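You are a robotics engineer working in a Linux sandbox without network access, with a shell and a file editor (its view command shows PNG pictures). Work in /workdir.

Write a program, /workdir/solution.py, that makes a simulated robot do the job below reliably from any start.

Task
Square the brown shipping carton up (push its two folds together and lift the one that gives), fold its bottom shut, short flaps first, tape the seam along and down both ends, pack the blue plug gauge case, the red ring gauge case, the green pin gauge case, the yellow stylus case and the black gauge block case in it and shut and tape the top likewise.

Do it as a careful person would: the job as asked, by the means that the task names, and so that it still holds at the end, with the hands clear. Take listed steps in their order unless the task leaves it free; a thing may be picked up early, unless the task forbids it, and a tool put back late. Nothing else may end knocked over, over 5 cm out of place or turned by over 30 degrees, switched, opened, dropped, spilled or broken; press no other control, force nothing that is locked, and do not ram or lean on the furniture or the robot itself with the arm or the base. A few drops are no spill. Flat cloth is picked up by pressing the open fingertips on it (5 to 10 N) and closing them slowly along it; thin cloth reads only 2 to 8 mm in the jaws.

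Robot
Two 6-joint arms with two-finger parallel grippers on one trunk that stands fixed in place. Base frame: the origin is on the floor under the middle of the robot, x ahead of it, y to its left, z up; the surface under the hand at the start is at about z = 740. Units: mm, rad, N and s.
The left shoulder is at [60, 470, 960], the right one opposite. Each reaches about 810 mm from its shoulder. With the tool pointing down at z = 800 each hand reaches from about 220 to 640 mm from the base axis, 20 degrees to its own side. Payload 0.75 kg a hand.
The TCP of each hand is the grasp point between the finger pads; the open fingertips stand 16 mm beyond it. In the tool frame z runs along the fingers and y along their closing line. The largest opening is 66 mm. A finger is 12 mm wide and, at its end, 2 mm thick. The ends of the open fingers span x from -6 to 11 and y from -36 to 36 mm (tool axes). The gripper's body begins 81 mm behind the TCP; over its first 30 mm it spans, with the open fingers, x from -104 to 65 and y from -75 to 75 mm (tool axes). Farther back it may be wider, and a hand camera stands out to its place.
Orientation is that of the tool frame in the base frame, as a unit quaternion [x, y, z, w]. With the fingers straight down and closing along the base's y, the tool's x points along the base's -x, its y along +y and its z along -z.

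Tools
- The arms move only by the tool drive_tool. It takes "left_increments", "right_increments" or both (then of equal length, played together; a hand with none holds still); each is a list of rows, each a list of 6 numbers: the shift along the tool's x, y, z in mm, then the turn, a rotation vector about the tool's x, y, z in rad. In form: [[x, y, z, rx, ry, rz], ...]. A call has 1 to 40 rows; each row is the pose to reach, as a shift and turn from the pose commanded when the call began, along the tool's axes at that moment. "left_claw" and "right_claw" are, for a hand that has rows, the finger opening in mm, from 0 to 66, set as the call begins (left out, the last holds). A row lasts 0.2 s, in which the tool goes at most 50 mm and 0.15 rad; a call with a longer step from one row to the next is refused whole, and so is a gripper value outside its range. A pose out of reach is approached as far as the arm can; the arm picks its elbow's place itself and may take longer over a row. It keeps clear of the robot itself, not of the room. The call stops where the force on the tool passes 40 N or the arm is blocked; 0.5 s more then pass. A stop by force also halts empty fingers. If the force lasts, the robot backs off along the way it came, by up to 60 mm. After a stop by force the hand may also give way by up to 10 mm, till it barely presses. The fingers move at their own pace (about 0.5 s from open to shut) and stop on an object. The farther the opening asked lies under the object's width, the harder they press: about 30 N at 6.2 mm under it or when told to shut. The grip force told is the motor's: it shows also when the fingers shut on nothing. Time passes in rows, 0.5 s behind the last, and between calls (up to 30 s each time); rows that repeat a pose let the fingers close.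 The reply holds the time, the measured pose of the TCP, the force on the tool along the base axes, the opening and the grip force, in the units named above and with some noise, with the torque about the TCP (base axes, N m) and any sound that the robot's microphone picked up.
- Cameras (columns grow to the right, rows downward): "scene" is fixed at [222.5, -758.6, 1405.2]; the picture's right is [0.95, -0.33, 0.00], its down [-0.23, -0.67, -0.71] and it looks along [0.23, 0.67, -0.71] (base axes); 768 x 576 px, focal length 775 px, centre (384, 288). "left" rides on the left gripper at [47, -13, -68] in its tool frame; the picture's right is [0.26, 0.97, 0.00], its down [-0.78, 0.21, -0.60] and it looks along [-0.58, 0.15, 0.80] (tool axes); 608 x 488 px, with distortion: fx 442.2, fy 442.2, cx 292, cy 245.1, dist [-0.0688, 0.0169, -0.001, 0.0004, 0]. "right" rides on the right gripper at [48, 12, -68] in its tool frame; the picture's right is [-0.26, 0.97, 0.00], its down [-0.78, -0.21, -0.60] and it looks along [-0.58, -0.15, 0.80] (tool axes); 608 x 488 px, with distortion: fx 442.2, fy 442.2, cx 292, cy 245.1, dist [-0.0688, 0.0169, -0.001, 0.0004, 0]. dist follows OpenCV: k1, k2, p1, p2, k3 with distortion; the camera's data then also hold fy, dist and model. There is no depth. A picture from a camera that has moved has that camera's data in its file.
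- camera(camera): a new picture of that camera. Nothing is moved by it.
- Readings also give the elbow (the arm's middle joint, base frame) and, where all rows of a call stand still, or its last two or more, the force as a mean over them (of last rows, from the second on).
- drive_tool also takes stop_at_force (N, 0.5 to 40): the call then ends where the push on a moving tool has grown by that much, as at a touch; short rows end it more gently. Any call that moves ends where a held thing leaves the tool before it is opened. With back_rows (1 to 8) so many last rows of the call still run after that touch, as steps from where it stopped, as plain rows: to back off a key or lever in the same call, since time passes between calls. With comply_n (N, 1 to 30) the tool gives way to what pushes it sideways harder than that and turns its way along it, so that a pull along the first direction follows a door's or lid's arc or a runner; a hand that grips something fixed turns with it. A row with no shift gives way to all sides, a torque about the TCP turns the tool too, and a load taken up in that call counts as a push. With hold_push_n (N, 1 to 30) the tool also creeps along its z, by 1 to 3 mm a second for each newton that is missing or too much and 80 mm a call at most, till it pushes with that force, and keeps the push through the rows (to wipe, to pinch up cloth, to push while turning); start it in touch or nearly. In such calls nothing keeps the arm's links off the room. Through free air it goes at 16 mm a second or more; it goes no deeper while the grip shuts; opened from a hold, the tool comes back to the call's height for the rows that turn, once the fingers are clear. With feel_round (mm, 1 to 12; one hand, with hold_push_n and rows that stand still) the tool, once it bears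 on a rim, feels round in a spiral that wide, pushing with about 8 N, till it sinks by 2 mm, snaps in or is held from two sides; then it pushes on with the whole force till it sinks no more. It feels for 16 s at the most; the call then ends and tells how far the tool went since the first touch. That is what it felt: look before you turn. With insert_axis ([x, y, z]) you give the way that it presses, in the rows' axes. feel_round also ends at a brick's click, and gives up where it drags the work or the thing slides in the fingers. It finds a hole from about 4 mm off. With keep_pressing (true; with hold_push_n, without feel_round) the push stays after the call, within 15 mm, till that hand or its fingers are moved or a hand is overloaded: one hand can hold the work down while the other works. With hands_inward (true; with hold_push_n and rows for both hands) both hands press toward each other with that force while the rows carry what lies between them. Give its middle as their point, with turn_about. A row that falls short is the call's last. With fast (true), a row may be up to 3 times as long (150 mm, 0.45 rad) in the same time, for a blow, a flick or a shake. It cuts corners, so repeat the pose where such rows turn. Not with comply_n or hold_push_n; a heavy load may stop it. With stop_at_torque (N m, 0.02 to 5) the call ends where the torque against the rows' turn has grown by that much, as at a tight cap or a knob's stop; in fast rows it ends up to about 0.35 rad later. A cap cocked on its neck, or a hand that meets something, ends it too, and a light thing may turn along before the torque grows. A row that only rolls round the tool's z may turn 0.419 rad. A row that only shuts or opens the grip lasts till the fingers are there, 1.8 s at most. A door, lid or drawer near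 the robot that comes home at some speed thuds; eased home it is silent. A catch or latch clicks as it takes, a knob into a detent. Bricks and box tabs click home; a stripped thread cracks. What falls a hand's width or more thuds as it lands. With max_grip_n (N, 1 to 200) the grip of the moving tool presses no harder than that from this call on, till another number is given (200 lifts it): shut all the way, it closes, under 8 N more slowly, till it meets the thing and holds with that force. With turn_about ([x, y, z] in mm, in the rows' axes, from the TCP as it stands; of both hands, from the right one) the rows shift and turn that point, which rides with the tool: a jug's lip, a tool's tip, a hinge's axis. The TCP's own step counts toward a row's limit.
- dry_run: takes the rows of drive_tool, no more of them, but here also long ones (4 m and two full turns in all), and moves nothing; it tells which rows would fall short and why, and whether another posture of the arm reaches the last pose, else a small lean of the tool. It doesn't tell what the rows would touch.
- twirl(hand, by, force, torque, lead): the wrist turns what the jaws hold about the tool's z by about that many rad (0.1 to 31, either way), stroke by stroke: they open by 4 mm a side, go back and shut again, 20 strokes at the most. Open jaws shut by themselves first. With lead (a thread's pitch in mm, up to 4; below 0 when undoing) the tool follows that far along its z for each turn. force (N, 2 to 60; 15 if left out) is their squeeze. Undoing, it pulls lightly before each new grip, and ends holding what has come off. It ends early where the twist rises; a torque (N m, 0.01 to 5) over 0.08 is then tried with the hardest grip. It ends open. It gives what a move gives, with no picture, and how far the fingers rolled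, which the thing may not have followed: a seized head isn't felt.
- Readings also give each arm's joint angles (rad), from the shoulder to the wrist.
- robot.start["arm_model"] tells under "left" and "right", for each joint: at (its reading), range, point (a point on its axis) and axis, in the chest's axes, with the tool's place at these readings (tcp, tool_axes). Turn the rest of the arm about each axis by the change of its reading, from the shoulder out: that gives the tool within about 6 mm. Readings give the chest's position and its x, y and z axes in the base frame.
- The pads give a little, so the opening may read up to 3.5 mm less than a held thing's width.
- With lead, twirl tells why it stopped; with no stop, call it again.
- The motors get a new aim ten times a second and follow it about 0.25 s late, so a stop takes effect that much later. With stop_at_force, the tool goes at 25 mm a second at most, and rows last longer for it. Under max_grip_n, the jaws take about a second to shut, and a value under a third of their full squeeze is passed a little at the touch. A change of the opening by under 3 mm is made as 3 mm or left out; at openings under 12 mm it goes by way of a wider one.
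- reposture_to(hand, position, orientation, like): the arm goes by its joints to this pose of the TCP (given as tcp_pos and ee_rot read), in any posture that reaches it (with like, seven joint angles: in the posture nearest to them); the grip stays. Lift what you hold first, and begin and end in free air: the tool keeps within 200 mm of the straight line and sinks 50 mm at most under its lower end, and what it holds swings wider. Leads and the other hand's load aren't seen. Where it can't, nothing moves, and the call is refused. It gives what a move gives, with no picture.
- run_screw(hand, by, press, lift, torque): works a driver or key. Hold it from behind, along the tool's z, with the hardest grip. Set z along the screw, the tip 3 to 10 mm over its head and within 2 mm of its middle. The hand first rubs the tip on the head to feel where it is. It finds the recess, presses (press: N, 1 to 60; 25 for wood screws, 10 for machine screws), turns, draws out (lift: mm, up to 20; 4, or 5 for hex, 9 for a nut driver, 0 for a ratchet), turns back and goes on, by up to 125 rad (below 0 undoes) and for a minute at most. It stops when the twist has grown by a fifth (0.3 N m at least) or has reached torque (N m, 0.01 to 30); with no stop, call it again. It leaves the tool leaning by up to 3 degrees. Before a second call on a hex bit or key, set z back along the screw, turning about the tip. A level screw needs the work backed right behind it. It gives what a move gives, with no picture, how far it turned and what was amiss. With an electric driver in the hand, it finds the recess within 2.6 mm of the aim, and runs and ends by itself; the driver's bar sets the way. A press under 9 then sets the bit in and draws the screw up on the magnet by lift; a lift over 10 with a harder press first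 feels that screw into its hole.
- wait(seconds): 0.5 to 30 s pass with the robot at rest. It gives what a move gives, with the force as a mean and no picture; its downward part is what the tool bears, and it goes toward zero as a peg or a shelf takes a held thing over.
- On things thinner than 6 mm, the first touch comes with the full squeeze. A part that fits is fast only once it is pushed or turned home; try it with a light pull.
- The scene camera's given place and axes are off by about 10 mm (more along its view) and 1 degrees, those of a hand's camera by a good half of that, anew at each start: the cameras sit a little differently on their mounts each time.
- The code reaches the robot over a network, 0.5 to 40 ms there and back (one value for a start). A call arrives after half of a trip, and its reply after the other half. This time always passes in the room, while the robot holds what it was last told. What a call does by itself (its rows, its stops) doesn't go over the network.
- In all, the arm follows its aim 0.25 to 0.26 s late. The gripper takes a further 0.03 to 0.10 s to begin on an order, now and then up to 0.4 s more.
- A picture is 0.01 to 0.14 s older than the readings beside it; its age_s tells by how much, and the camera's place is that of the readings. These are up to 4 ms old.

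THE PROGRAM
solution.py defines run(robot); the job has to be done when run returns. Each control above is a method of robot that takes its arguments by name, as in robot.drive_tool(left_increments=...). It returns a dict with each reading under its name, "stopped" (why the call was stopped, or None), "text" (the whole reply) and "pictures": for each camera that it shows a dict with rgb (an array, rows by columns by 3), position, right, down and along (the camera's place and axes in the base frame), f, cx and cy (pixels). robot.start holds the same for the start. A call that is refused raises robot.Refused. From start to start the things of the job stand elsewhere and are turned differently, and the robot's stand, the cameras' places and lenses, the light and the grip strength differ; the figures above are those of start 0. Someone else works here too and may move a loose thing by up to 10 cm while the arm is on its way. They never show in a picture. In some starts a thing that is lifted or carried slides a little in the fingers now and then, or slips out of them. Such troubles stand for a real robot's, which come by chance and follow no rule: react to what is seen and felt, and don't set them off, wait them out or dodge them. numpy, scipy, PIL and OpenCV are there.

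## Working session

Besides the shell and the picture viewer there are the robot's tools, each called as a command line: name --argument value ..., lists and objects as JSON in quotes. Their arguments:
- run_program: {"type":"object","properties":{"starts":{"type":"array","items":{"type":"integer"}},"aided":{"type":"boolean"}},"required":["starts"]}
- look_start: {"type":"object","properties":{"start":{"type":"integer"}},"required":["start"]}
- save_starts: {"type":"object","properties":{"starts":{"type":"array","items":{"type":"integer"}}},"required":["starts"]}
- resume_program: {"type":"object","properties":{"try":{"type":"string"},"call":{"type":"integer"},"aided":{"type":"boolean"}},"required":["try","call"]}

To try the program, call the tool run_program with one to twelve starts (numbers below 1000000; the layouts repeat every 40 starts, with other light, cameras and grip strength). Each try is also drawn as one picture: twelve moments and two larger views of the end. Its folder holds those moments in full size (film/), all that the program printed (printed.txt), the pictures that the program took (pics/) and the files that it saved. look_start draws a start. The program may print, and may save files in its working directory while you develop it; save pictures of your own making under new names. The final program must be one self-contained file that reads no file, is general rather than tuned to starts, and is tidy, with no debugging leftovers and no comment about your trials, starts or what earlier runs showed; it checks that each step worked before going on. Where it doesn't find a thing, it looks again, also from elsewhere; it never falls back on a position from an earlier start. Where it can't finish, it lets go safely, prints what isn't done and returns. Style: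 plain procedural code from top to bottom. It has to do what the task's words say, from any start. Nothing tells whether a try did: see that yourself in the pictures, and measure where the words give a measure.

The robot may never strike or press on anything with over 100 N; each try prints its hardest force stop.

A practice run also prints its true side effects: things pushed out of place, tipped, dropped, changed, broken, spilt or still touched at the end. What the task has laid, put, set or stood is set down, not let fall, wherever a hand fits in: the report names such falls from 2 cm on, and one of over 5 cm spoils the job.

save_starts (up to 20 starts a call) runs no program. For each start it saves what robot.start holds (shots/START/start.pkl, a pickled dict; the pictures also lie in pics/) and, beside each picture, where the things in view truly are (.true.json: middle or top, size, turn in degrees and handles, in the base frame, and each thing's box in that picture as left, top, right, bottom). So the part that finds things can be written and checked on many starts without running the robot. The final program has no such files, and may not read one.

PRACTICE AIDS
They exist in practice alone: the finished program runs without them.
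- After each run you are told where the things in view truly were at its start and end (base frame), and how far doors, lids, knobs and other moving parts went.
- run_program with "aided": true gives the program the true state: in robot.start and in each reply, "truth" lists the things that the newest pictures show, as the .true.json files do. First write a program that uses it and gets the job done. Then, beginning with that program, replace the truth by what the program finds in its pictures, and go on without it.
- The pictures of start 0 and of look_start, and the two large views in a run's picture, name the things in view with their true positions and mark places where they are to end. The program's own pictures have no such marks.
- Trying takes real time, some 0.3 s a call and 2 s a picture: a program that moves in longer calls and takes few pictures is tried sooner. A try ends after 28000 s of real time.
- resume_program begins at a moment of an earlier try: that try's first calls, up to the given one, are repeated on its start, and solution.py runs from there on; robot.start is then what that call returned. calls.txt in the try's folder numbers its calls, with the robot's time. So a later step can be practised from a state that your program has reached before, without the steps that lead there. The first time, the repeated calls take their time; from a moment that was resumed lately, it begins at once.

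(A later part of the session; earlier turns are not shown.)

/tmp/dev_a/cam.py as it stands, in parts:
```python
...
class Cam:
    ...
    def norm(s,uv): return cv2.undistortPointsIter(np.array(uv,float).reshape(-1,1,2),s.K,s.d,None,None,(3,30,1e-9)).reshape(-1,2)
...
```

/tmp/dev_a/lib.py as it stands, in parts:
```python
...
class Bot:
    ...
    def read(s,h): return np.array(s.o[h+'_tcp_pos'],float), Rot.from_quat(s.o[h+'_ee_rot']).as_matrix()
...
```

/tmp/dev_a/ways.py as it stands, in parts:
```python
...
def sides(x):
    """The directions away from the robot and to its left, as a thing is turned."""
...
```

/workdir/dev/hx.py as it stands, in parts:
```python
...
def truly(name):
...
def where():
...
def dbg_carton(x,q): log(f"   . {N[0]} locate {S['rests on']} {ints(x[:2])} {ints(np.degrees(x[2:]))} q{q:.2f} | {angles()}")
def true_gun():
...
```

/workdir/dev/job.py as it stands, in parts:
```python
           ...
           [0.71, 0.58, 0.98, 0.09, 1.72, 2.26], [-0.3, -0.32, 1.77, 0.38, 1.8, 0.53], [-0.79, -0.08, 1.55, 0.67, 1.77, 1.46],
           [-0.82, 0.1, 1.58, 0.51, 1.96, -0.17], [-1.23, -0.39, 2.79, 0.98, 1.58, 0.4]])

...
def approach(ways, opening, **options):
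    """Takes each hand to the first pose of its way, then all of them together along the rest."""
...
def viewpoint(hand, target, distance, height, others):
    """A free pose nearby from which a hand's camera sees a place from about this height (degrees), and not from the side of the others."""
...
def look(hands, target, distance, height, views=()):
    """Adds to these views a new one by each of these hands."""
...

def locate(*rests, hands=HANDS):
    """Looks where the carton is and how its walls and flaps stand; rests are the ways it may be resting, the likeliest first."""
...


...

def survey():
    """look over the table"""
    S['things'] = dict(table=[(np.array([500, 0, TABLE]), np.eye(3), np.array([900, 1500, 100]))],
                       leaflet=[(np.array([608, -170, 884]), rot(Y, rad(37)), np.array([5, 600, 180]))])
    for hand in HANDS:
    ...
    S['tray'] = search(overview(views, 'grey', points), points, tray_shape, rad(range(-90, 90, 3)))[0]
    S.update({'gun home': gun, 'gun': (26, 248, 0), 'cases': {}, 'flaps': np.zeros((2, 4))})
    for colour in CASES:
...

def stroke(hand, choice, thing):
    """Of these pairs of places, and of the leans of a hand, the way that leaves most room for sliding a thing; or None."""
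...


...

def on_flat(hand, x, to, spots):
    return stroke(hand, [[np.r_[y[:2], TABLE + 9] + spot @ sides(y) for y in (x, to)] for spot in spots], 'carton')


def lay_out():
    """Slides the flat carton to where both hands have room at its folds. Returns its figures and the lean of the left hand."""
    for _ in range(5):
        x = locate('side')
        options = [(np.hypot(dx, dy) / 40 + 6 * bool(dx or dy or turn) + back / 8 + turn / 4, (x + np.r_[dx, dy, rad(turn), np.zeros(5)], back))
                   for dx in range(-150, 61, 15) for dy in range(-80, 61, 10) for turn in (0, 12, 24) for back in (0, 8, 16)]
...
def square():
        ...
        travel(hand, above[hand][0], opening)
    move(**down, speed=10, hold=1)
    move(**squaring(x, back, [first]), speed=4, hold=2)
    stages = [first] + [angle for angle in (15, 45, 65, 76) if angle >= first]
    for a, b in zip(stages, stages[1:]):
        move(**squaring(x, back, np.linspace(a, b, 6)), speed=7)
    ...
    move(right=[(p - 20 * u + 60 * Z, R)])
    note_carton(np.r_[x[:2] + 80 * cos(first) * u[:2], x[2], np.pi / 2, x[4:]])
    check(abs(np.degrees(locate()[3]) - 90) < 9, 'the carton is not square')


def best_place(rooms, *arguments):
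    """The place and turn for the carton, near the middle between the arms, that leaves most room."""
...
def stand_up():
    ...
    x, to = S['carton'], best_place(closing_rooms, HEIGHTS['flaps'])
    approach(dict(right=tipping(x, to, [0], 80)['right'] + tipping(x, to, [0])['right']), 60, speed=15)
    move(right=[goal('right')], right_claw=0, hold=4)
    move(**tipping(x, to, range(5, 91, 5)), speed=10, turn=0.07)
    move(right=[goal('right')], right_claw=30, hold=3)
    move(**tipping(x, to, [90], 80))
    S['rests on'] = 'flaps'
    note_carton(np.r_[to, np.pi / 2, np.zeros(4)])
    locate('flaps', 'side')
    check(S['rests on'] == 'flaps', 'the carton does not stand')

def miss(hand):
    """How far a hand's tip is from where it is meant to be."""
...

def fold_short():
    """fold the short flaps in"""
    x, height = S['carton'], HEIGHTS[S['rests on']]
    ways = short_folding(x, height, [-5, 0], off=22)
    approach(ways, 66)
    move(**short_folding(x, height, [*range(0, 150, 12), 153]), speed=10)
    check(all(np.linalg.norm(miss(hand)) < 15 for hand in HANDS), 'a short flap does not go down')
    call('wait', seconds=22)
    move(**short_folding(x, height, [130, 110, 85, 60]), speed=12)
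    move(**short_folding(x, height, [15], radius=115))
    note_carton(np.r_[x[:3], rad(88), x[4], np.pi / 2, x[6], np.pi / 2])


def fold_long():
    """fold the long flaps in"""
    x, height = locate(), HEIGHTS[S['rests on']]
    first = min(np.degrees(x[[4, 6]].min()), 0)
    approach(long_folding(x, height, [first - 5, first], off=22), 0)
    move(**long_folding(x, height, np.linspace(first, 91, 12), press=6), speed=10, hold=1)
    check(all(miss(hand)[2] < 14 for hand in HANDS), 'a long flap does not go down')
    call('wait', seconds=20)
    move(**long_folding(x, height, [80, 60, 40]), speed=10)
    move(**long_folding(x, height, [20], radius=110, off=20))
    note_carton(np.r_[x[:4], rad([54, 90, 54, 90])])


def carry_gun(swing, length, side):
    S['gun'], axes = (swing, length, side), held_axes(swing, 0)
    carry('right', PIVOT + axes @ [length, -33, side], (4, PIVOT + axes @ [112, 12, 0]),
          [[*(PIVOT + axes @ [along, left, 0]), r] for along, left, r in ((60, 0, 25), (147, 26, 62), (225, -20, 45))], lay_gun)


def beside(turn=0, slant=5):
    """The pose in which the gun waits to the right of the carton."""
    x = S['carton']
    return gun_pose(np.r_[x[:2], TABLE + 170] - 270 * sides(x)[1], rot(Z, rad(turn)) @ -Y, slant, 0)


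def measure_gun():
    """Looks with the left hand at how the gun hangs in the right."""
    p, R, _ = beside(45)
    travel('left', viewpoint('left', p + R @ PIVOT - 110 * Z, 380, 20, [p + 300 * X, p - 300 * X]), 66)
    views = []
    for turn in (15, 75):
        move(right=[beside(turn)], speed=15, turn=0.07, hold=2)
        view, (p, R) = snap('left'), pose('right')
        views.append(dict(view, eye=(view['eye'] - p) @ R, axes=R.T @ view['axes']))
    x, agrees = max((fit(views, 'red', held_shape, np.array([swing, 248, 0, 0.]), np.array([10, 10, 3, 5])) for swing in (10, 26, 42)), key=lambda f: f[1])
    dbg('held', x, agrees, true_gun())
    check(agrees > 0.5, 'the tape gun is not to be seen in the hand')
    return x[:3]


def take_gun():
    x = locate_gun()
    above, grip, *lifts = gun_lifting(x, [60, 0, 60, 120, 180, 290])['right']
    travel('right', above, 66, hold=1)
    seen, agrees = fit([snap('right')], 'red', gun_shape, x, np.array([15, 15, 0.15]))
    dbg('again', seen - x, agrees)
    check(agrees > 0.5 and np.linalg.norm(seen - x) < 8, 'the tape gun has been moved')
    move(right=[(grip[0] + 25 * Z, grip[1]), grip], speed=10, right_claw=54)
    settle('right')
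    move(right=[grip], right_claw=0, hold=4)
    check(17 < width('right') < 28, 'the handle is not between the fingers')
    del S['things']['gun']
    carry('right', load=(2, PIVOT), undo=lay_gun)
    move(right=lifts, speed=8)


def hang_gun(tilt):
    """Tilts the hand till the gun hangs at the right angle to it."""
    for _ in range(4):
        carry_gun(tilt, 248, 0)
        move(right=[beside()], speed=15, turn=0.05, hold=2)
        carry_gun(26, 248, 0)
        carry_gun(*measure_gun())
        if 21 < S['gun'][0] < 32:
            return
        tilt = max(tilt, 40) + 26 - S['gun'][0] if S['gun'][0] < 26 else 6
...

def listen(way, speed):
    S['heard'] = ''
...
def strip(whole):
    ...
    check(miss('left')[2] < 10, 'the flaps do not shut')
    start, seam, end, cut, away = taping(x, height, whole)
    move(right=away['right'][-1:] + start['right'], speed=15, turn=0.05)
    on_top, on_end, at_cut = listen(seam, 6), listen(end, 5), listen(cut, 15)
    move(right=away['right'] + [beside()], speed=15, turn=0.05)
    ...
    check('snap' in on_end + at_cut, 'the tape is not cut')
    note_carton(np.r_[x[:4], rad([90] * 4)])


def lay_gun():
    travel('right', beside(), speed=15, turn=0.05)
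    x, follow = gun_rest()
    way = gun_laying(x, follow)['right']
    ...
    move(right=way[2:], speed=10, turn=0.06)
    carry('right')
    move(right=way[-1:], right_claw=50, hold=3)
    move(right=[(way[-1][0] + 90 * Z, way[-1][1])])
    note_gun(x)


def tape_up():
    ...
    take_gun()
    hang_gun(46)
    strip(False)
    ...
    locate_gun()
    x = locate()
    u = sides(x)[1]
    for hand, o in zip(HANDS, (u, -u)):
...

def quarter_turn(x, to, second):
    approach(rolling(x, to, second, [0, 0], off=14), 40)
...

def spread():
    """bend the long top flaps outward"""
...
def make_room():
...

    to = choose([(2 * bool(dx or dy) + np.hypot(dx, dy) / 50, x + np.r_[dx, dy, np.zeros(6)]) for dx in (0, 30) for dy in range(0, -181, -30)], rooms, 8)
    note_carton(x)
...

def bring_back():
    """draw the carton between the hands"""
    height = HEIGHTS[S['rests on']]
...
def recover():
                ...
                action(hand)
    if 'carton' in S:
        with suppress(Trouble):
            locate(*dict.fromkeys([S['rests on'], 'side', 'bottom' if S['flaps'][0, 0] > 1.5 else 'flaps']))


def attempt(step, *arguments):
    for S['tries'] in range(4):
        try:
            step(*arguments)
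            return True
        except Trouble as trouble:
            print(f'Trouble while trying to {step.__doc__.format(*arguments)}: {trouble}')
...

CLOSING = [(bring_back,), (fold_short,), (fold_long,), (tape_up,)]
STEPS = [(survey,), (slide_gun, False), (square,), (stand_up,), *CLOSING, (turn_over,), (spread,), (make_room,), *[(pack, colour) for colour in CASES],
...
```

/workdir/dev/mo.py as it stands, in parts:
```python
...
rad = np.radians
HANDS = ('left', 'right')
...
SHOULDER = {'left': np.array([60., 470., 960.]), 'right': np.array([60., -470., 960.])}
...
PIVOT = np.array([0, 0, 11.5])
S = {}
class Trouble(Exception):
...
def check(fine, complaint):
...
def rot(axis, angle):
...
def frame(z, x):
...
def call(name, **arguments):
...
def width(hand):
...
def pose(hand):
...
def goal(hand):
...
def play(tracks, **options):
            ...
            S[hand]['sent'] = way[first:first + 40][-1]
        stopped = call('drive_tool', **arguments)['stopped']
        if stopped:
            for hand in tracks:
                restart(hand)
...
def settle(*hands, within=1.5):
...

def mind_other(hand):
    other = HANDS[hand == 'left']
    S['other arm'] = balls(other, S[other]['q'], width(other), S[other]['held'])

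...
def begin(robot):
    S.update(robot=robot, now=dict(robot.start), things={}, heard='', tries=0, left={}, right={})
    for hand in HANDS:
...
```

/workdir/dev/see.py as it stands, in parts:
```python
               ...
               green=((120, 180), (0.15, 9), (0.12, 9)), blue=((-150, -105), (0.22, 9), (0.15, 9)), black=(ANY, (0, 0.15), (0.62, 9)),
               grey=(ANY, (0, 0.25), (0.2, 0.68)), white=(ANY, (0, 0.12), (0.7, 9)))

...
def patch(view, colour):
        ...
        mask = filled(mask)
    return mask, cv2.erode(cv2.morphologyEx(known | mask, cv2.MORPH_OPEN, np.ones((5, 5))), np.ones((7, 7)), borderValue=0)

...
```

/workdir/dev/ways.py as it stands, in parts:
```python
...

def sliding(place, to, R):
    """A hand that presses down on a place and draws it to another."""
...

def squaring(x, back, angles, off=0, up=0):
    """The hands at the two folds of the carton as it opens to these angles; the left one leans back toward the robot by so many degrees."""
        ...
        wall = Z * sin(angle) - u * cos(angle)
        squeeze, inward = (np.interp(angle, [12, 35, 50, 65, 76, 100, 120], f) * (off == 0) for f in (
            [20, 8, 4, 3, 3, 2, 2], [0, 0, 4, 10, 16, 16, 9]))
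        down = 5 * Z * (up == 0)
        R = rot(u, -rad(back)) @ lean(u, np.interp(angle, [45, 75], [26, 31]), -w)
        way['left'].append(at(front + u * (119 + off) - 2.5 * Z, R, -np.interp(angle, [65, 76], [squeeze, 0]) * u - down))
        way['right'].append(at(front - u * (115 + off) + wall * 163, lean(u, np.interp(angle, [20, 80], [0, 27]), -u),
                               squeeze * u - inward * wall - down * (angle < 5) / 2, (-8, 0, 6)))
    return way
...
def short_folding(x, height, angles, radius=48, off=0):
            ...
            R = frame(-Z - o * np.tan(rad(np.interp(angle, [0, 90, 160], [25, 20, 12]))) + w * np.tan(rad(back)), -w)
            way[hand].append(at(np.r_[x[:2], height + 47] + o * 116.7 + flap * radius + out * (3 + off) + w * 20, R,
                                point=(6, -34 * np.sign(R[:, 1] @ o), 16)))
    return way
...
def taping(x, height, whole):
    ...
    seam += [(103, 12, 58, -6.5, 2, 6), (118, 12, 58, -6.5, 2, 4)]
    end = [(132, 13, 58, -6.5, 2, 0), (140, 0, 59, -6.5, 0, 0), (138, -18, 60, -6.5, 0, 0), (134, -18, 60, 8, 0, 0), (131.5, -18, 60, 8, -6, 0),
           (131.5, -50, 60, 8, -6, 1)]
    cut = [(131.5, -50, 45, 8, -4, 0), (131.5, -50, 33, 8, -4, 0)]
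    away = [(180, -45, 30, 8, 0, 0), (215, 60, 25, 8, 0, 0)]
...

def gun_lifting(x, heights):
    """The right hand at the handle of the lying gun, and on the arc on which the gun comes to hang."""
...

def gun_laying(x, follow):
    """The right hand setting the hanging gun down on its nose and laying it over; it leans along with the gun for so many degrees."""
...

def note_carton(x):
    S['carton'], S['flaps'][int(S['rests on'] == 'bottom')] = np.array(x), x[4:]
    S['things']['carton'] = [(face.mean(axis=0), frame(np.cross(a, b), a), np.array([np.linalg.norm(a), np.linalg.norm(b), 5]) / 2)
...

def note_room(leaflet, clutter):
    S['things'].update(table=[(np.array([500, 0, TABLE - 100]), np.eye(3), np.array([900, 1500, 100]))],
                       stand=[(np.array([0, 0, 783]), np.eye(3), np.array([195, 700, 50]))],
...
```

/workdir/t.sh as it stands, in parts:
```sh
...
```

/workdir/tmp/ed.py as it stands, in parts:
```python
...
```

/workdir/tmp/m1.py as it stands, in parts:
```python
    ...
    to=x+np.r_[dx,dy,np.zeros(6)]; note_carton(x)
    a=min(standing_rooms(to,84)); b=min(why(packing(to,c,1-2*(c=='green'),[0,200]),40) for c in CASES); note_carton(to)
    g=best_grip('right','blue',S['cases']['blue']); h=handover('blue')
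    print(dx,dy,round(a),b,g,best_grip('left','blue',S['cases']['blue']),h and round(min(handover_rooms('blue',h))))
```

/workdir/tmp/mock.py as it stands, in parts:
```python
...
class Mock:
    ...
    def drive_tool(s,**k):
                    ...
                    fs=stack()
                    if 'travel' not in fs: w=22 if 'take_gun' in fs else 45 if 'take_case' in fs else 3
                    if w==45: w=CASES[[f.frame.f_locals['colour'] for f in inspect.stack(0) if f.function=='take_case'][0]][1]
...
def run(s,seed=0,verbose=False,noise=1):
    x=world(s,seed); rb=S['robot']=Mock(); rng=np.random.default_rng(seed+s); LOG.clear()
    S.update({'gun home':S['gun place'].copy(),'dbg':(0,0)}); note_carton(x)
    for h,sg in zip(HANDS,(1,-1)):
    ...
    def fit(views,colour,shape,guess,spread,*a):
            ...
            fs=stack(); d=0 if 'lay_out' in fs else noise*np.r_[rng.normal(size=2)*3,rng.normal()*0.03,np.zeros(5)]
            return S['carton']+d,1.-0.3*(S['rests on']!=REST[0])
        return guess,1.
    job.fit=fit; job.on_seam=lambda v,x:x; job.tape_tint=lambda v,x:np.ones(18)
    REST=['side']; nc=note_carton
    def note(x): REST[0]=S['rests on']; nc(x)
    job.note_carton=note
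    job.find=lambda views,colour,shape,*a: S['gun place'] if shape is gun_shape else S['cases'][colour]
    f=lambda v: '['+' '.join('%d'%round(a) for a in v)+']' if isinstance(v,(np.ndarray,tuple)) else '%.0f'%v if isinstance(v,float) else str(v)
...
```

```bash
cd /workdir; cp -r dev old/v2; cd tmp; cat > e1.py <<'E'
from ed import *
# ---- motion
sub('mo',"""        stopped = call('drive_tool', **arguments)['stopped']
        if stopped:
""","""        reply = call('drive_tool', **arguments)
        stopped = reply['stopped'] or next((key for key in reply if 'out of reach' in key), None)
        if stopped:
""")
sub('mo',"""    mind_other(hand)
    if opening is not None:""","""    mind_other(hand)
    S[hand]['trim'] = np.zeros(6)
    if opening is not None:""")
sub('mo',"things={}, heard=''","things=dict(shoulders=[(at - 60 * Z, np.eye(3), np.array([50, 50, 110])) for at in SHOULDER.values()]), heard=''")
# ---- vision
sub('see',"""    return mask, cv2.erode(cv2.morphologyEx(known | mask, cv2.MORPH_OPEN, np.ones((5, 5))), np.ones((7, 7)), borderValue=0)""",
"""    known = cv2.morphologyEx(cv2.morphologyEx(known | mask, cv2.MORPH_CLOSE, np.ones((5, 5))), cv2.MORPH_OPEN, np.ones((5, 5)))
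    return mask, cv2.erode(known, np.ones((7, 7)), borderValue=0)""")
sub('see',"grey=(ANY,","scarlet=((-25, 20), (0.55, 9), (0.15, 9)), grey=(ANY,")
# ---- ways
sub('ways',"""        squeeze, inward = (np.interp(angle, [12, 35, 50, 65, 76, 100, 120], f) * (off == 0) for f in (
            [20, 8, 4, 3, 3, 2, 2], [0, 0, 4, 10, 16, 16, 9]))
        down = 5 * Z * (up == 0)
""","""        squeeze, inward = (np.interp(angle, [3, 8, 22, 38, 50, 65, 76, 100, 120], f) * (off == 0) for f in (
            [16, 22, 22, 9, 4, 3, 3, 2, 2], [0, 0, 0, 0, 4, 10, 16, 16, 9]))
        down = 4 * Z * (up == 0)
""")
sub('ways',"squeeze * u - inward * wall - down * (angle < 5) / 2, (-8, 0, 6)))","squeeze * u - inward * wall, (-8, 0, 7)))")
sub('ways',"""+ w * 20, R,
                                point=(6,""","""+ w * 20, R, -3 * out * (angle > 140),
                                (6,""")
sub('ways',"""    end = [(132, 13, 58, -6.5, 2, 0), (140, 0, 59, -6.5, 0, 0), (138, -18, 60, -6.5, 0, 0), (134, -18, 60, 8, 0, 0), (131.5, -18, 60, 8, -6, 0),
           (131.5, -50, 60, 8, -6, 1)]
    cut = [(131.5, -50, 45, 8, -4, 0), (131.5, -50, 33, 8, -4, 0)]""","""    end = [(132, 13, 58, -6.5, 2, 0), (140, 0, 59, -6.5, 0, 0), (138, -24, 60, -6.5, 0, 0), (135, -29, 60, 8, 0, 0), (131.5, -29, 60, 8, -6, 0),
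           (131.5, -52, 60, 8, -6, 1)]
    cut = [(131.5, -52, 45, 8, -4, 0), (131.5, -52, 33, 8, -4, 0)]""")
between('ways','def gun_lifting','def gun_laying','''def gun_lifting(x, heights, back=132):
    """The right hand at the handle of the lying gun, so many mm behind the roll, and on the arc on which the gun comes to hang."""
    ahead, left = sides(x)
    grip = np.r_[x[:2], TABLE + 39] - back * ahead - 26 * left
    return dict(right=[(grip + ahead * np.interp(up, [30, 60, 120, 180], [0, 12, 42, 72]) + up * Z, lean(-ahead, gun_lean(x), -ahead)) for up in heights])


''')
between('ways','def sliding','def squaring',open('/workdir/dev/ways.py').read().split('def sliding')[1].split('def squaring')[0].join(['def sliding','']))
between('ways','def note_carton','def note_room','''def wrap_carton(x):
    S['carton'] = np.array(x)
    S['things']['carton'] = [(face.mean(axis=0), frame(np.cross(a, b), a), np.array([np.linalg.norm(a), np.linalg.norm(b), 5]) / 2)
                             for face in carton_shape(x) for a, b in [face[[1, 3]] - face[0]]]


def note_carton(x, rests=None):
    """Notes what the carton is about to be like. Till it has been looked at, what it was like before stays possible."""
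    S['rests on'] = rests or S['rests on']
    S['guesses'].insert(0, (S['rests on'], np.array(x)))
    wrap_carton(x)


''')
sub('ways',"""    S['things'].update(table=""","""    S['things'].update(table=""")
# ---- job
sub('job',"[-0.82, 0.1, 1.58, 0.51, 1.96, -0.17], [-1.23, -0.39, 2.79, 0.98, 1.58, 0.4]])","[-1.2, -0.33, 2.62, 0.98, 1.5, 0.4], [-0.82, 0.1, 1.58, 0.51, 1.96, -0.17]])")
between('job','def locate(','def survey','''def locate(hands=HANDS):
    """Looks where the carton is, what it rests on and how its walls and flaps stand."""
    (rests, known), views = S['guesses'][0], []
    middle = np.r_[known[:2], TABLE + 20 + 60 * np.sin(known[3]) + 50 * (rests == 'flaps')]
    for _ in range(3):
        for _ in range(2 // len(hands)):
            views = look(hands, middle, 420, 50 if rests == 'side' else 42, views)
        fits = []
        for shift in [0 * X] + [rot(Z, a) @ X * 75 for a in range(6)]:
            for S['rests on'], guess in S['guesses']:
                shut = guess[4:] > 1.5
                spread = np.r_[40, 40, 0.25, 0.01 if shut.any() or S['rests on'] == 'bottom' else 0.5 if S['rests on'] == 'side' else 0.05,
                               np.where(shut, 0.003, 0.1)]
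                fits += [(*fit(views, 'brown', carton_shape, guess + np.r_[shift, np.zeros(5)], spread, reach)[::-1], S['rests on']) for reach in (6, 25)]
            agrees, x, S['rests on'] = max(fits, key=lambda f: f[0])
            dbg_carton(x, agrees)
            if agrees > 0.78 - 0.03 * len(views):
                S['guesses'] = []
                note_carton(on_seam(views, x) if x[4] > 1.5 and S['rests on'] != 'side' else x)
                return S['carton']
    S['rests on'] = rests
    raise Trouble('the carton is not to be seen')


def locate_gun():
    """Looks where the gun lies. If someone has moved it since it was last seen, that is its place from now on."""
    views, centre = [], S['gun place'][:2] - 50 * sides(S['gun place'])[0][:2]
    for distance in (330, 420, 420):
        views = look(['right'], np.r_[centre, TABLE + 40], distance, 70, views)
        x = find(views, 'red', gun_shape, TABLE + 50, centre - 300, centre + 300, range(-180, 180, 6))
        dbg('gun', x if x is None else np.r_[x[:2] - (rot(Z, x[2]) @ [35, 9, 0])[:2], np.degrees(x[2])], np.array(S['dbg']) * 100, truly('red tape'))
        if x is not None:
            if S['gun seen'] and np.linalg.norm(x - S['gun place']) > 35:
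                S['gun home'] = x
            S['gun seen'] = True
            note_gun(x)
            return x
    raise Trouble('the tape gun is not to be seen')


''')
sub('job',"    S['things'] = dict(table=[(np.array([500, 0, TABLE]), np.eye(3), np.array([900, 1500, 100]))],\n                       leaflet","    S['things'].update(table=[(np.array([500, 0, TABLE]), np.eye(3), np.array([900, 1500, 100]))],\n                       leaflet")
sub('job',"S.update({'gun home': gun, 'gun': (26, 248, 0), 'cases': {}, 'flaps': np.zeros((2, 4))})","S.update({'gun home': gun, 'gun seen': True, 'gun': (26, 248, 0), 'cases': {}, 'guesses': []})")
between('job','def stroke','def lay_out','''def grip_gun(back):
    """Takes the lying gun by its handle, so many mm behind the roll."""
    x = locate_gun()
    above, near, grip = gun_lifting(x, [60, 25, 0], back)['right']
    travel('right', above, 66, hold=1)
    seen, agrees = fit([snap('right')], 'red', gun_shape, x, np.array([15, 15, 0.15]))
    dbg('again', seen - x, agrees)
    check(agrees > 0.5 and np.linalg.norm(seen - x) < 8, 'the tape gun has been moved')
    S['gun seen'] = False
    move(right=[near, grip], speed=10, right_claw=54)
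    settle('right')
    move(right=[grip], right_claw=0, hold=4)
    check(17 < width('right') < 28, 'the handle is not between the fingers')
    return x


def release_gun(x):
    carry('right')
    p, R = goal('right')
    move(right=[(p, R)], right_claw=50, hold=3)
    move(right=[(p + 90 * Z, R)])
    note_gun(x)


def draw_gun(to):
    """Draws the lying gun to another place by its handle."""
    for _ in range(3):
        grip_gun(90)
        move(**gun_lifting(to, [1], 90), speed=8, turn=0.04, hold=1)
        release_gun(to)
        off = locate_gun() - to
        if np.linalg.norm(off[:2]) < 12 and abs(off[2]) < 0.15:
            return
    raise Trouble('the tape gun does not slide')


def gun_rest():
    """A place beside the gun's own, clear of the work, and the lean with which the hand can lay the gun down there."""
    places = [(abs(x[0] - S['gun home'][0]) / 10 + (30 - follow) / 6, (x, follow))
              for x in S['gun home'] - 45 * Y + np.outer(range(-75, 76, 15), X) for follow in (30, 24, 18, 12)]
    place = choose(places, lambda place: room(gun_laying(*place), 22, ('carton', 'table', 'gun', 'clutter')), 10)
    check(place, 'there is no room to lay the tape gun down')
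    dbg('lay', place[0][:2] - S['gun home'][:2], place[1], min(room(gun_laying(*place), 22, ('carton', 'table', 'gun', 'clutter'))))
    return place


def gun_aside():
    """draw the tape gun aside"""
    draw_gun(gun_rest()[0])


def gun_back():
    """put the tape gun back"""
    def rooms(x):
        yield from room(gun_lifting(x, [0, 90], 90), 50, ('table', 'gun', 'clutter'))
        yield distances(gun_shape(x)[-1][::4], ('table', 'gun', 'stand', 'clutter')).min() - 25

    x = locate_gun()
    to = choose([(np.hypot(dx, dy) / 6, S['gun home'] + [dx, dy, 0]) for dx in (-15, 0, 15) for dy in range(0, -41, -10)], rooms, 8)
    check(to is not None, 'there is no room for the tape gun in its place')
    if np.linalg.norm((x - to)[:2]) > 12 or abs(x[2] - to[2]) > 0.15:
        draw_gun(to)


def stroke(hand, x, to, spots):
    """Of these spots on the flat carton, and of the leans of a hand, the way that leaves most room for sliding it; or None."""
    pairs = [[np.r_[y[:2], TABLE + 9] + spot @ sides(y) for y in (x, to)] for spot in spots]
    inward = (SHOULDER[hand] - pairs[0][0]) * [1, 1, 0]
    options = [(tilt / 3 + abs(turn) / 90 + 2 * i, sliding(*pair, lean(inward, tilt, rot(Z, rad(turn)) @ inward))) for i, pair in enumerate(pairs)
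               for tilt in (0, 7, 14, 22, 30, 38) for turn in (-90, 90, 0, -45, 45, -135, 135) if tilt < 15 or abs(turn) == 90]
    return choose(options, lambda way: room({hand: way}, 0))


def slide(**ways):
    """Presses the shut fingertips down on the flat carton and draws it along."""
    check(all(ways.values()), 'there is no room for sliding')
    approach({hand: way[:2] for hand, way in ways.items()}, 0, speed=15)
    for part, speed in ((slice(2, 3), 5), (slice(3, 4), 8), (slice(4, 6), 15)):
        move(**{hand: way[part] for hand, way in ways.items()}, speed=speed, hold=1)


''')
sub('job',"on_flat(","stroke(",0)
sub('job',"x = locate('side')\n        options","x = locate()\n        options")
sub('job',"""    move(**down, speed=10, hold=1)
""","""    move(**down, speed=10, hold=1)
    for angle in (25, 55, 90):
        note_carton(np.r_[x[:2] + 80 * (cos(first) - cos(angle)) * u[:2], x[2], rad(angle), x[4:]])
""")
sub('job',"for angle in (15, 45, 65, 76) if","for angle in (22, 45, 65, 76) if")
sub('job',"""    note_carton(np.r_[x[:2] + 80 * cos(first) * u[:2], x[2], np.pi / 2, x[4:]])
""","")
sub('job',"""60, speed=15)
    move(right=[goal('right')], right_claw=0, hold=4)
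    move(**tipping""","""60, speed=15)
    move(right=[goal('right')], right_claw=0, hold=4)
    note_carton(np.r_[to, np.pi / 2, np.zeros(4)], 'flaps')
    move(**tipping""")
sub('job',"""    S['rests on'] = 'flaps'
    note_carton(np.r_[to, np.pi / 2, np.zeros(4)])
    locate('flaps', 'side')
""","""    locate()
""")
between('job','def fold_short','def carry_gun','''def fold_short():
    x, height = S['carton'], HEIGHTS[S['rests on']]
    approach(short_folding(x, height, [-5, 0], off=22), 66)
    note_carton(np.r_[x[:3], rad(88), x[4], np.pi / 2, x[6], np.pi / 2])
    move(**short_folding(x, height, [*range(0, 150, 12), 154]), speed=10)
    check(all(np.linalg.norm(miss(hand)) < 18 for hand in HANDS), 'a short flap does not go down')
    settle(*HANDS, within=3)
    call('wait', seconds=25)
    move(**short_folding(x, height, [130, 110, 85, 60]), speed=12)
    move(**short_folding(x, height, [15], radius=115))
    check(min(locate()[[5, 7]]) > 1.5, 'the short flaps do not stay down')


def fold_long():
    x, height = S['carton'], HEIGHTS[S['rests on']]
    first = min(np.degrees(x[[4, 6]].min()), 0)
    approach(long_folding(x, height, [first - 5, first], off=22), 0)
    for near, far in ((0, 50), (50, 0), (54, 54)):
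        note_carton(np.r_[x[:4], rad([near, 90, far, 90])])
    move(**long_folding(x, height, np.linspace(first, 91, 12), press=6), speed=10, hold=1)
    check(all(np.linalg.norm(miss(hand)) < 12 for hand in HANDS), 'a long flap does not go down')
    call('wait', seconds=20)
    move(**long_folding(x, height, [80, 60, 40]), speed=10)
    move(**long_folding(x, height, [20], radius=110, off=20))
    check(min(locate()[[4, 6]]) > rad(38), 'the long flaps do not stay down')


def fold():
    """fold the flaps in"""
    if max(S['carton'][4:]) < 1:
        bring_back()
    if max(S['carton'][[4, 6]]) < rad(38):
        fold_short()
    fold_long()


''')
between('job','def measure_gun','def listen','''def measure_gun():
    """Looks with the left hand at how the gun hangs in the right."""
    p, R, _ = beside(45)
    middle = p + R @ PIVOT - 110 * Z
    for height in (20, 38, 10):
        travel('left', viewpoint('left', middle, 380, height, [middle + rot(Z, rad(a)) @ X for a in (0, 145, 215, 290)]), 66)
        p, R = goal('left')
        views, back = [], p + R @ S['left']['lens'][0] - middle
        for turn in np.clip(np.degrees(np.arctan2(back[1], back[0])), 55, 95) + [-50, 0]:
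            move(right=[beside(turn)], speed=15, turn=0.07, hold=2)
            view, (p, R) = snap('left'), pose('right')
            views.append(dict(view, eye=(view['eye'] - p) @ R, axes=R.T @ view['axes']))
        x, agrees = max((fit(views, 'scarlet', held_shape, np.array([swing, 248, 0, 0.]), np.array([10, 10, 3, 5])) for swing in (10, 26, 42)), key=lambda f: f[1])
        dbg('held', x, agrees, true_gun())
        if agrees > 0.55:
            return x[:3]
    raise Trouble('the tape gun is not to be seen in the hand')


def take_gun():
    x = grip_gun(132)
    del S['things']['gun']
    carry('right', load=(2, PIVOT), undo=lay_gun)
    move(**gun_lifting(x, [30, 60, 120, 180, 290]), speed=8)


def hang_gun(tilt):
    """Tilts the hand till the gun hangs at the right angle to it."""
    for _ in range(4):
        carry_gun(tilt, 248, 0)
        move(right=[beside()], speed=15, turn=0.05, hold=2)
        carry_gun(26, 248, 0)
        carry_gun(*measure_gun())
        swing = S['gun'][0]
        if 21 < swing < 32:
            return
        tilt = max(tilt, 50) + 26 - swing if swing < 26 else min(tilt, swing - 30) - 4
    raise Trouble('the tape gun does not hang right')


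''')
sub('job',"""    carry('right')
    move(right=way[-1:], right_claw=50, hold=3)
    move(right=[(way[-1][0] + 90 * Z, way[-1][1])])
    note_gun(x)
""","""    release_gun(x)
""")
sub('job',"hang_gun(46)","hang_gun(59)")
sub('job',"""    note_carton(np.r_[x[:4], rad([90] * 4)])


def lay_gun""","""

def lay_gun""")
sub('job',"""    start, seam, end, cut, away = taping(x, height, whole)
""","""    start, seam, end, cut, away = taping(x, height, whole)
    note_carton(np.r_[x[:4], rad([90] * 4)])
""")
between('job','def quarter_turn','def spread(','''def quarter_turn(second):
    """Gives the carton the first or the second quarter turn; it rolls about a point 39.4 mm from its middle toward the open flaps."""
    x, to = S['carton'], best_place(upright_rooms if second else lying_rooms)
    x = x + np.r_[39.4 * second * sides(x)[0], np.zeros(5)]
    approach(rolling(x, to, second, [0, 0], off=14), 40)
    move(**rolling(x, to, second, [0], off=2), speed=6)
    move(**rolling(x, to, second, [0], squeeze=8), speed=6, hold=2)
    if second:
        note_carton(np.r_[to, x[3], np.zeros(4)], 'bottom')
    else:
        note_carton(np.r_[to - 39.4 * sides(to)[0], x[3:]], 'side')
    move(**rolling(x, to, second, range(0, 91, 15), 10, 8), speed=15)
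    move(**rolling(x, to, second, [90], -1, 8), speed=6)
    move(**rolling(x, to, second, [90], off=14), speed=8)
    move(**rolling(x, to, second, [90], 70, off=20))
    locate()


def turn_over():
    """turn the carton over"""
    if S['rests on'] == 'flaps':
        quarter_turn(False)
    if S['rests on'] == 'side':
        quarter_turn(True)
    check(S['rests on'] == 'bottom', 'the carton does not stand on its bottom')


''')
sub('job',"        note_carton(to)\n        yield 20","        wrap_carton(to)\n        yield 20")
sub('job',"    note_carton(x)\n    check(to is not None, 'there is no room for packing')","    wrap_carton(x)\n    check(to is not None, 'there is no room for packing')")
sub('job',"for dx in (0, 30) for dy","for dx in (0, 30, 60, -30) for dy")
sub('job',"2 * bool(dx or dy) + np.hypot(dx, dy) / 50","2 * bool(dx or dy) + np.hypot(2 * dx, dy) / 50")
sub('job','''def bring_back():
    """draw the carton between the hands"""''','''def bring_back():
    """Draws the open carton to where both hands have room to shut it."""''')
sub('job',"""    if 'carton' in S:
        with suppress(Trouble):
            locate(*dict.fromkeys([S['rests on'], 'side', 'bottom' if S['flaps'][0, 0] > 1.5 else 'flaps']))
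""","""    if 'carton' in S:
        with suppress(Trouble):
            locate()
""")
between('job','CLOSING =','def run','''STEPS = [(survey,), (gun_aside,), (square,), (stand_up,), (fold,), (tape_up,), (turn_over,), (spread,), (make_room,),
         *[(pack, colour) for colour in CASES], (fold,), (tape_up,), (gun_back,), (finish,)]


''')
sub('job',"""def attempt(step, *arguments):
    for S['tries'] in range(4):
        try:
""","""def attempt(step, *arguments):
    for S['tries'] in range(4):
        try:
            if len(S.get('guesses', [])) > 1:
                locate()
""")
# ---- mock
sub('/workdir/tmp/mock.py',"'dbg':(0,0)}); note_carton(x)","'dbg':(0,0),'guesses':[],'gun seen':True}); note_carton(x)")
sub('/workdir/tmp/mock.py',"'take_gun' in fs","'grip_gun' in fs")
sub('/workdir/tmp/mock.py',"return S['carton']+d,1.-0.3*(S['rests on']!=REST[0])","return guess+d,1.-0.3*(not np.allclose(guess,S['guesses'][0][1]))")
sub('/workdir/tmp/mock.py',"""    REST=['side']; nc=note_carton
    def note(x): REST[0]=S['rests on']; nc(x)
    job.note_carton=note
""","")
E
python3 e1.py; cat world.py | head -30; grep -n "S\['flaps'\]" ../dev/*.py
```

```text
import sys,pickle; sys.path.insert(0,'/workdir/dev')
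from ways import *
from lib import carton_truth
np.set_printoptions(precision=2,suppress=True,linewidth=200)
K=pickle.load(open('/workdir/tmp/layouts.pkl','rb'))
class Rb: start={}
def world(s,seed=0):
    begin(Rb); S['gun']=(26,253,0); T=K[s]; rng=np.random.default_rng(s+100*seed)
    S['now'].update(left_gripper_width=66,right_gripper_width=66)
    C,R,th=carton_truth(list(T.values())); u=-R[:,0]; w=R[:,1]
    x=np.r_[(C-80*u)[:2],np.arctan2(w[1],w[0]),rad(2),np.zeros(4)]
    S['edge']=C[0]-200; note_room(C[0]+165,C[1]-500); S["flaps"]=np.zeros((2,4)); S['rests on']='side'; S['cases']={}
    for c in CASES:
        t=[t for k,t in T.items() if k.startswith(c) and 'case' in k][0]
        S['cases'][c]=np.r_[t['centre'][:2],rad(t['yaw']+(90 if c!='black' else 0))]
    if 'grey outgoing tray' in T: t=T['grey outgoing tray']; tr=np.r_[t['centre'][:2],rad(t['yaw']+90)]
    else:
        b=S['cases']['black']; A=rot(Z,b[2]+np.pi/2); tr=np.r_[b[:2]+A[:2,1]*40,b[2]+np.pi/2]
    S['tray']=tr; note_tray(tr); [note_case(c,S['cases'][c]) for c in CASES]
    if 'red tape gun' in T:
        t=T['red tape gun']; g=np.r_[(t['centre']+rot(Z,rad(t['yaw']))@[35,9,0])[:2],rad(t['yaw'])]; note_gun(g)
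    else:
        while 1:
            a=rad(rng.uniform(-15,15)); g=np.r_[(C+[25,-355,0]+np.r_[rng.uniform(-40,40),rng.uniform(-25,25),0]+rot(Z,a)@[35,9,0])[:2],a]; note_gun(g)
            if distances(outline(x,131,197),[k for k in S['things'] if k!='gun']).min()>4: break
    S['gun place']=g
    return x
../dev/job.py:278:    x, to = S['carton'], best_place(closing_rooms, HEIGHTS['flaps'])
../dev/ways.py:261:    if height == HEIGHTS['flaps']:
```

```bash
cd /workdir/tmp; (python3 mock.py $(seq 0 19) > mock.log 2>&1 &); (python3 mock.py $(seq 20 39) > mock2.log 2>&1 &) ; cat > c1.py <<'E'
from vw import *
V=load('067_start451')
P=[v for v in V if v['where'].startswith('pack')]; A=[v for v in V if v['where'].startswith('take_case')]
print([(v['n'],v['where'],v['width']) for v in P+A])
sheet([cv2.resize(v['rgb'][...,::-1],None,fx=0.62,fy=0.62) for v in P+A[:5]],5)
E
python3 c1.py; cd ..; ./t.sh 067_start451 . 220 | sed -n '/step 10/,/step 17/p' | awk '!/locate/ || !s[$2]++' | sed 's/|.*M\[/M[/' | cut -c1-150
```

```text
[(247, 'pack', 54.4), (272, 'pack', 65.9), (286, 'pack', 65.9), (313, 'pack', 53.6), (326, 'pack', 58.3), (223, 'take_case<relay', 65.9), (236, 'take_case<pack', 65.9), (249, 'take_case<relay', 65.9), (263, 'take_case<pack', 65.9), (274, 'take_case<pack', 65.9), (288, 'take_case<relay', 65.9), (301, 'take_case<pack', 65.9), (315, 'take_case<pack', 65.9)]
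=== step 10 make_room call 221 t=592 real 1249
   . 221 aside [0 0]
=== step 11 pack call 221 t=592 real 1249
   . 221 relay blue (0, 0) [280 -48 330] 0 10.0
   . 223 again blue [1 1 0] 0.93 [434 170 758] y-82
#224 take_case<relay l[436 174 755] e[0 1 0] F[2 -2 2] w66   M[369 -238 793] y2 t0,-90 
#225 take_case<relay l[437 174 755] e[0 1 -1] F[-4 3 5] w35   M[369 -238 793] y2 t0,-90 
#226 take_case<relay l[437 175 824] e[0 2 -2] F[0 0 -5] w35   M[369 -238 793] y2 t0,-90 
#228 put_case<relay l[280 -49 763] e[-2 0 0] F[0 0 1] w35   M[369 -238 793] y2 t0,-90 
#229 put_case<relay l[280 -50 751] e[-1 0 1] F[1 -1 7] w35   M[369 -238 793] y2 t0,-90 
#230 put_case<relay l[281 -49 748] e[-1 0 -1] F[1 -1 2] w66   M[369 -238 793] y2 t0,-90 
#231 put_case<relay l[280 -49 811] e[-2 0 -1] F[0 2 -3] w66   M[369 -238 793] y2 t0,-90 
   . 236 again blue [-2 -2 -1] 0.91 [277 -50 754] y-121
#237 take_case<pack r[278 -52 752] e[-2 0 0] F[1 2 2] w66   M[369 -238 793] y2 t-0,-90 
#238 take_case<pack r[279 -52 750] e[-1 0 -1] F[-3 -5 2] w66   M[369 -238 793] y2 t-0,-90 
#239 take_case<pack r[280 -51 751] e[0 1 -1] F[-3 -4 2] w35   M[369 -238 793] y2 t-0,-90 
#240 take_case<pack r[280 -51 821] e[0 1 -1] F[-1 -1 -5] w35   M[369 -238 793] y2 t-0,-90 
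#243 put_case<pack r[400 -234 780] e[0 -1 0] F[2 0 1] w35   M[369 -238 793] y2 t-0,-90 
#244 put_case<pack r[401 -235 763] e[1 -2 2] F[0 -2 10] w35   M[369 -238 793] y2 t-0,-90 
#245 put_case<pack r[400 -235 759] e[0 -3 -2] F[1 1 2] w54   M[369 -238 793] y2 t-0,-90 
#246 put_case<pack r[401 -232 959] e[1 0 -1] F[1 -1 -4] w54   M[369 -238 793] y2 t-0,-90 
=== step 12 pack call 247 t=662 real 1342
   . 247 relay red (180, 0) [340 -28 60] 0 9.57
   . 249 again red [-1 0 -1] 0.52 [466 87 759] y-82
#250 take_case<relay l[462 91 754] e[-1 2 -2] F[-2 2 3] w66   M[369 -239 792] y2 t-0,-90 
#251 take_case<relay l[464 88 756] e[1 -1 1] F[-4 4 2] w66   M[369 -239 792] y2 t-0,-90 
#252 take_case<relay l[463 89 753] e[0 0 -2] F[8 -7 -2] w66   M[369 -239 792] y2 t-0,-90 
#253 take_case<relay l[462 90 754] e[-1 1 -2] F[7 -6 -4] w66   M[369 -239 792] y2 t-0,-90 
#254 take_case<relay l[462 89 755] e[-1 0 -1] F[6 -6 0] w48   M[369 -239 792] y2 t-0,-90 
#255 take_case<relay l[463 88 826] e[0 -1 0] F[1 1 -6] w48   M[369 -239 792] y2 t-0,-90 
#257 put_case<relay l[338 -31 765] e[-1 -1 2] F[1 -1 0] w48   M[369 -238 793] y2 t0,-90 
#258 put_case<relay l[337 -30 750] e[-2 0 1] F[-1 3 5] w48   M[369 -238 793] y2 t0,-90 
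#259 put_case<relay l[337 -30 748] e[-2 0 -1] F[-3 5 2] w66   M[369 -238 793] y2 t0,-90 
#260 put_case<relay l[337 -31 812] e[-2 -1 1] F[-1 1 -3] w66   M[369 -238 793] y2 t0,-90 
   . 263 again red [-3 2 1] 0.56 [338 -28 755] y-30
#264 take_case<pack r[335 -28 751] e[-1 0 0] F[1 2 2] w66   M[369 -238 793] y2 t0,-90 
#265 take_case<pack r[335 -28 751] e[-1 0 0] F[-2 -4 4] w48   M[369 -238 793] y2 t0,-90 
#266 take_case<pack r[334 -27 819] e[-3 1 -2] F[-1 0 -5] w48   M[369 -238 793] y2 t0,-90 
#268 put_case<pack r[338 -214 784] e[1 -1 0] F[1 0 1] w48   M[369 -238 793] y2 t-0,-90 
#269 put_case<pack r[337 -214 764] e[0 -2 1] F[0 -1 10] w48   M[369 -238 793] y2 t-0,-90 
#270 put_case<pack r[337 -212 765] e[0 0 2] F[-5 -2 14] w65   M[369 -238 793] y2 t-0,-90 
#271 put_case<pack r[338 -212 962] e[1 0 -1] F[0 0 -4] w66   M[369 -238 793] y2 t-0,-90 
=== step 13 pack call 272 t=716 real 1453
   . 274 again green [-2 -2 -1] 0.45 [305 65 760] y-82
#275 take_case<pack r[302 60 753] e[-1 -1 -2] F[-1 -2 2] w66   M[369 -238 793] y2 t0,-90 
#276 take_case<pack r[304 63 756] e[1 2 0] F[-6 -12 1] w66   M[369 -238 793] y2 t0,-90 
#277 take_case<pack r[304 60 753] e[1 -2 -3] F[6 15 -4] w66   M[369 -238 793] y2 t0,-90 
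#278 take_case<pack r[305 63 758] e[1 2 2] F[2 3 -2] w66   M[369 -238 793] y2 t0,-90 
#279 take_case<pack r[304 64 759] e[0 2 3] F[4 9 0] w51   M[369 -238 793] y2 t0,-90 
#280 take_case<pack r[303 62 827] e[0 1 2] F[-1 0 -4] w51   M[369 -238 793] y2 t0,-90 
#282 put_case<pack r[341 -268 786] e[0 0 2] F[2 1 2] w51   M[369 -238 793] y2 t-0,-90 
#283 put_case<pack r[341 -269 768] e[0 -1 4] F[0 -1 14] w51   M[369 -238 793] y2 t-0,-90 
#284 put_case<pack r[341 -268 766] e[0 0 3] F[-4 -3 8] w65   M[369 -238 793] y2 t-0,-90 
#285 put_case<pack r[341 -268 964] e[0 0 0] F[1 -1 -3] w66   M[369 -238 793] y2 t-0,-90 
=== step 14 pack call 286 t=745 real 1514
   . 286 relay yellow (0, 0) [360 -28 330] 0 8.87
   . 288 again yellow [2 1 0] 0.83 [308 152 757] y-82
#289 take_case<relay l[311 155 757] e[0 0 2] F[1 -1 2] w66   M[369 -239 793] y2 t-0,-90 
#290 take_case<relay l[311 156 755] e[0 1 0] F[-4 5 1] w66   M[369 -239 793] y2 t-0,-90 
#291 take_case<relay l[311 155 755] e[0 -1 0] F[-2 3 2] w35   M[369 -239 793] y2 t-0,-90 
#292 take_case<relay l[312 155 825] e[1 -1 0] F[0 0 -4] w35   M[369 -239 793] y2 t-0,-90 
#294 put_case<relay l[361 -30 763] e[-1 -1 0] F[2 -3 1] w35   M[369 -238 793] y2 t0,-90 
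#295 put_case<relay l[361 -29 751] e[-1 0 2] F[4 -6 9] w35   M[369 -238 793] y2 t0,-90 
#296 put_case<relay l[361 -29 748] e[-1 0 -2] F[0 -1 1] w66   M[369 -238 793] y2 t0,-90 
#297 put_case<relay l[361 -29 809] e[-1 0 -3] F[0 1 -4] w66   M[369 -238 793] y2 t0,-90 
   . 301 again yellow [-4 0 -1] 0.75 [358 -30 753] y-120
#302 take_case<pack r[357 -29 753] e[0 0 2] F[1 -1 2] w66   M[369 -238 793] y2 t0,-90 
#303 take_case<pack r[357 -28 750] e[-1 1 -1] F[-5 -8 2] w66   M[369 -238 793] y2 t0,-90 
#304 take_case<pack r[356 -32 749] e[-1 -2 -2] F[6 8 -2] w66   M[369 -238 793] y2 t0,-90 
#305 take_case<pack r[357 -31 750] e[-1 -2 -1] F[1 0 -4] w66   M[369 -238 793] y2 t0,-90 
#306 take_case<pack r[359 -30 751] e[1 0 -1] F[4 9 0] w35   M[369 -238 793] y2 t0,-90 
#307 take_case<pack r[360 -28 825] e[2 1 3] F[-1 -1 -4] w35   M[369 -238 793] y2 t0,-90 
#309 put_case<pack r[406 -233 812] e[3 -1 3] F[1 0 2] w35   M[369 -238 793] y2 t-0,-90 
#310 put_case<pack r[404 -232 792] e[2 0 3] F[-2 -2 9] w35   M[369 -238 793] y2 t-0,-90 
#311 put_case<pack r[403 -232 789] e[1 -1 0] F[0 0 1] w54   M[369 -238 793] y2 t-0,-90 
#312 put_case<pack r[404 -232 989] e[1 0 0] F[0 0 -4] w54   M[369 -238 793] y2 t-0,-90 
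=== step 15 pack call 313 t=809 real 1640
   . 315 again black [0 0 1] 1.0 [384 76 758] y-82
#316 take_case<pack r[382 76 752] e[-2 -3 -3] F[-6 -8 2] w66   M[369 -238 793] y2 t0,-90 
#317 take_case<pack r[386 80 756] e[2 2 1] F[-7 -9 1] w66   M[369 -238 793] y2 t0,-90 
#318 take_case<pack r[383 78 755] e[-1 0 0] F[9 13 -3] w66   M[369 -238 793] y2 t0,-90 
#319 take_case<pack r[383 77 756] e[-1 -1 1] F[6 8 1] w39   M[369 -238 793] y2 t0,-90 
#320 take_case<pack r[385 79 829] e[1 1 4] F[0 -1 -4] w39   M[369 -238 793] y2 t0,-90 
#322 put_case<pack r[342 -237 816] e[3 0 3] F[1 2 2] w39   M[369 -238 793] y2 t-0,-90 
#323 put_case<pack r[341 -235 798] e[2 2 5] F[0 1 12] w39   M[369 -238 793] y2 t-0,-90 
#324 put_case<pack r[340 -236 792] e[1 0 0] F[1 2 4] w58   M[369 -238 793] y2 t-0,-90 
#325 put_case<pack r[342 -237 994] e[3 0 1] F[-1 0 -5] w58   M[369 -238 793] y2 t-0,-90 
=== step 16 bring_back call 326 t=838 real 1706
   . 326 place [385 -165 0] 20.79
#328 approach<drag r[383 -355 873] e[2 -1 3] F[1 0 2] w45   M[369 -239 793] y2 t-0,-90 
#329 drag<bring_back r[382 -354 872] e[2 -1 2] F[0 2 5] w2   M[369 -239 792] y2 t-0,-90 
#330 drag<bring_back r[387 -284 872] e[2 -2 1] F[-5 -6 -1] w2   M[381 -169 793] y-1 t0,-90 
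#331 drag<bring_back r[387 -282 872] e[2 0 2] F[-5 -2 0] w30   M[381 -169 792] y-1 t0,-90 
#332 drag<bring_back r[387 -281 951] e[2 1 1] F[0 0 -4] w30   M[381 -169 792] y-1 t0,-90 
   . 336 locate bottom [378 -167] [-1 92 -9 0 -17 0] q0.83 M[381 -169 792] y-1 t0,-90
=== step 17 fold_short call 336 t=856 real 1749
```

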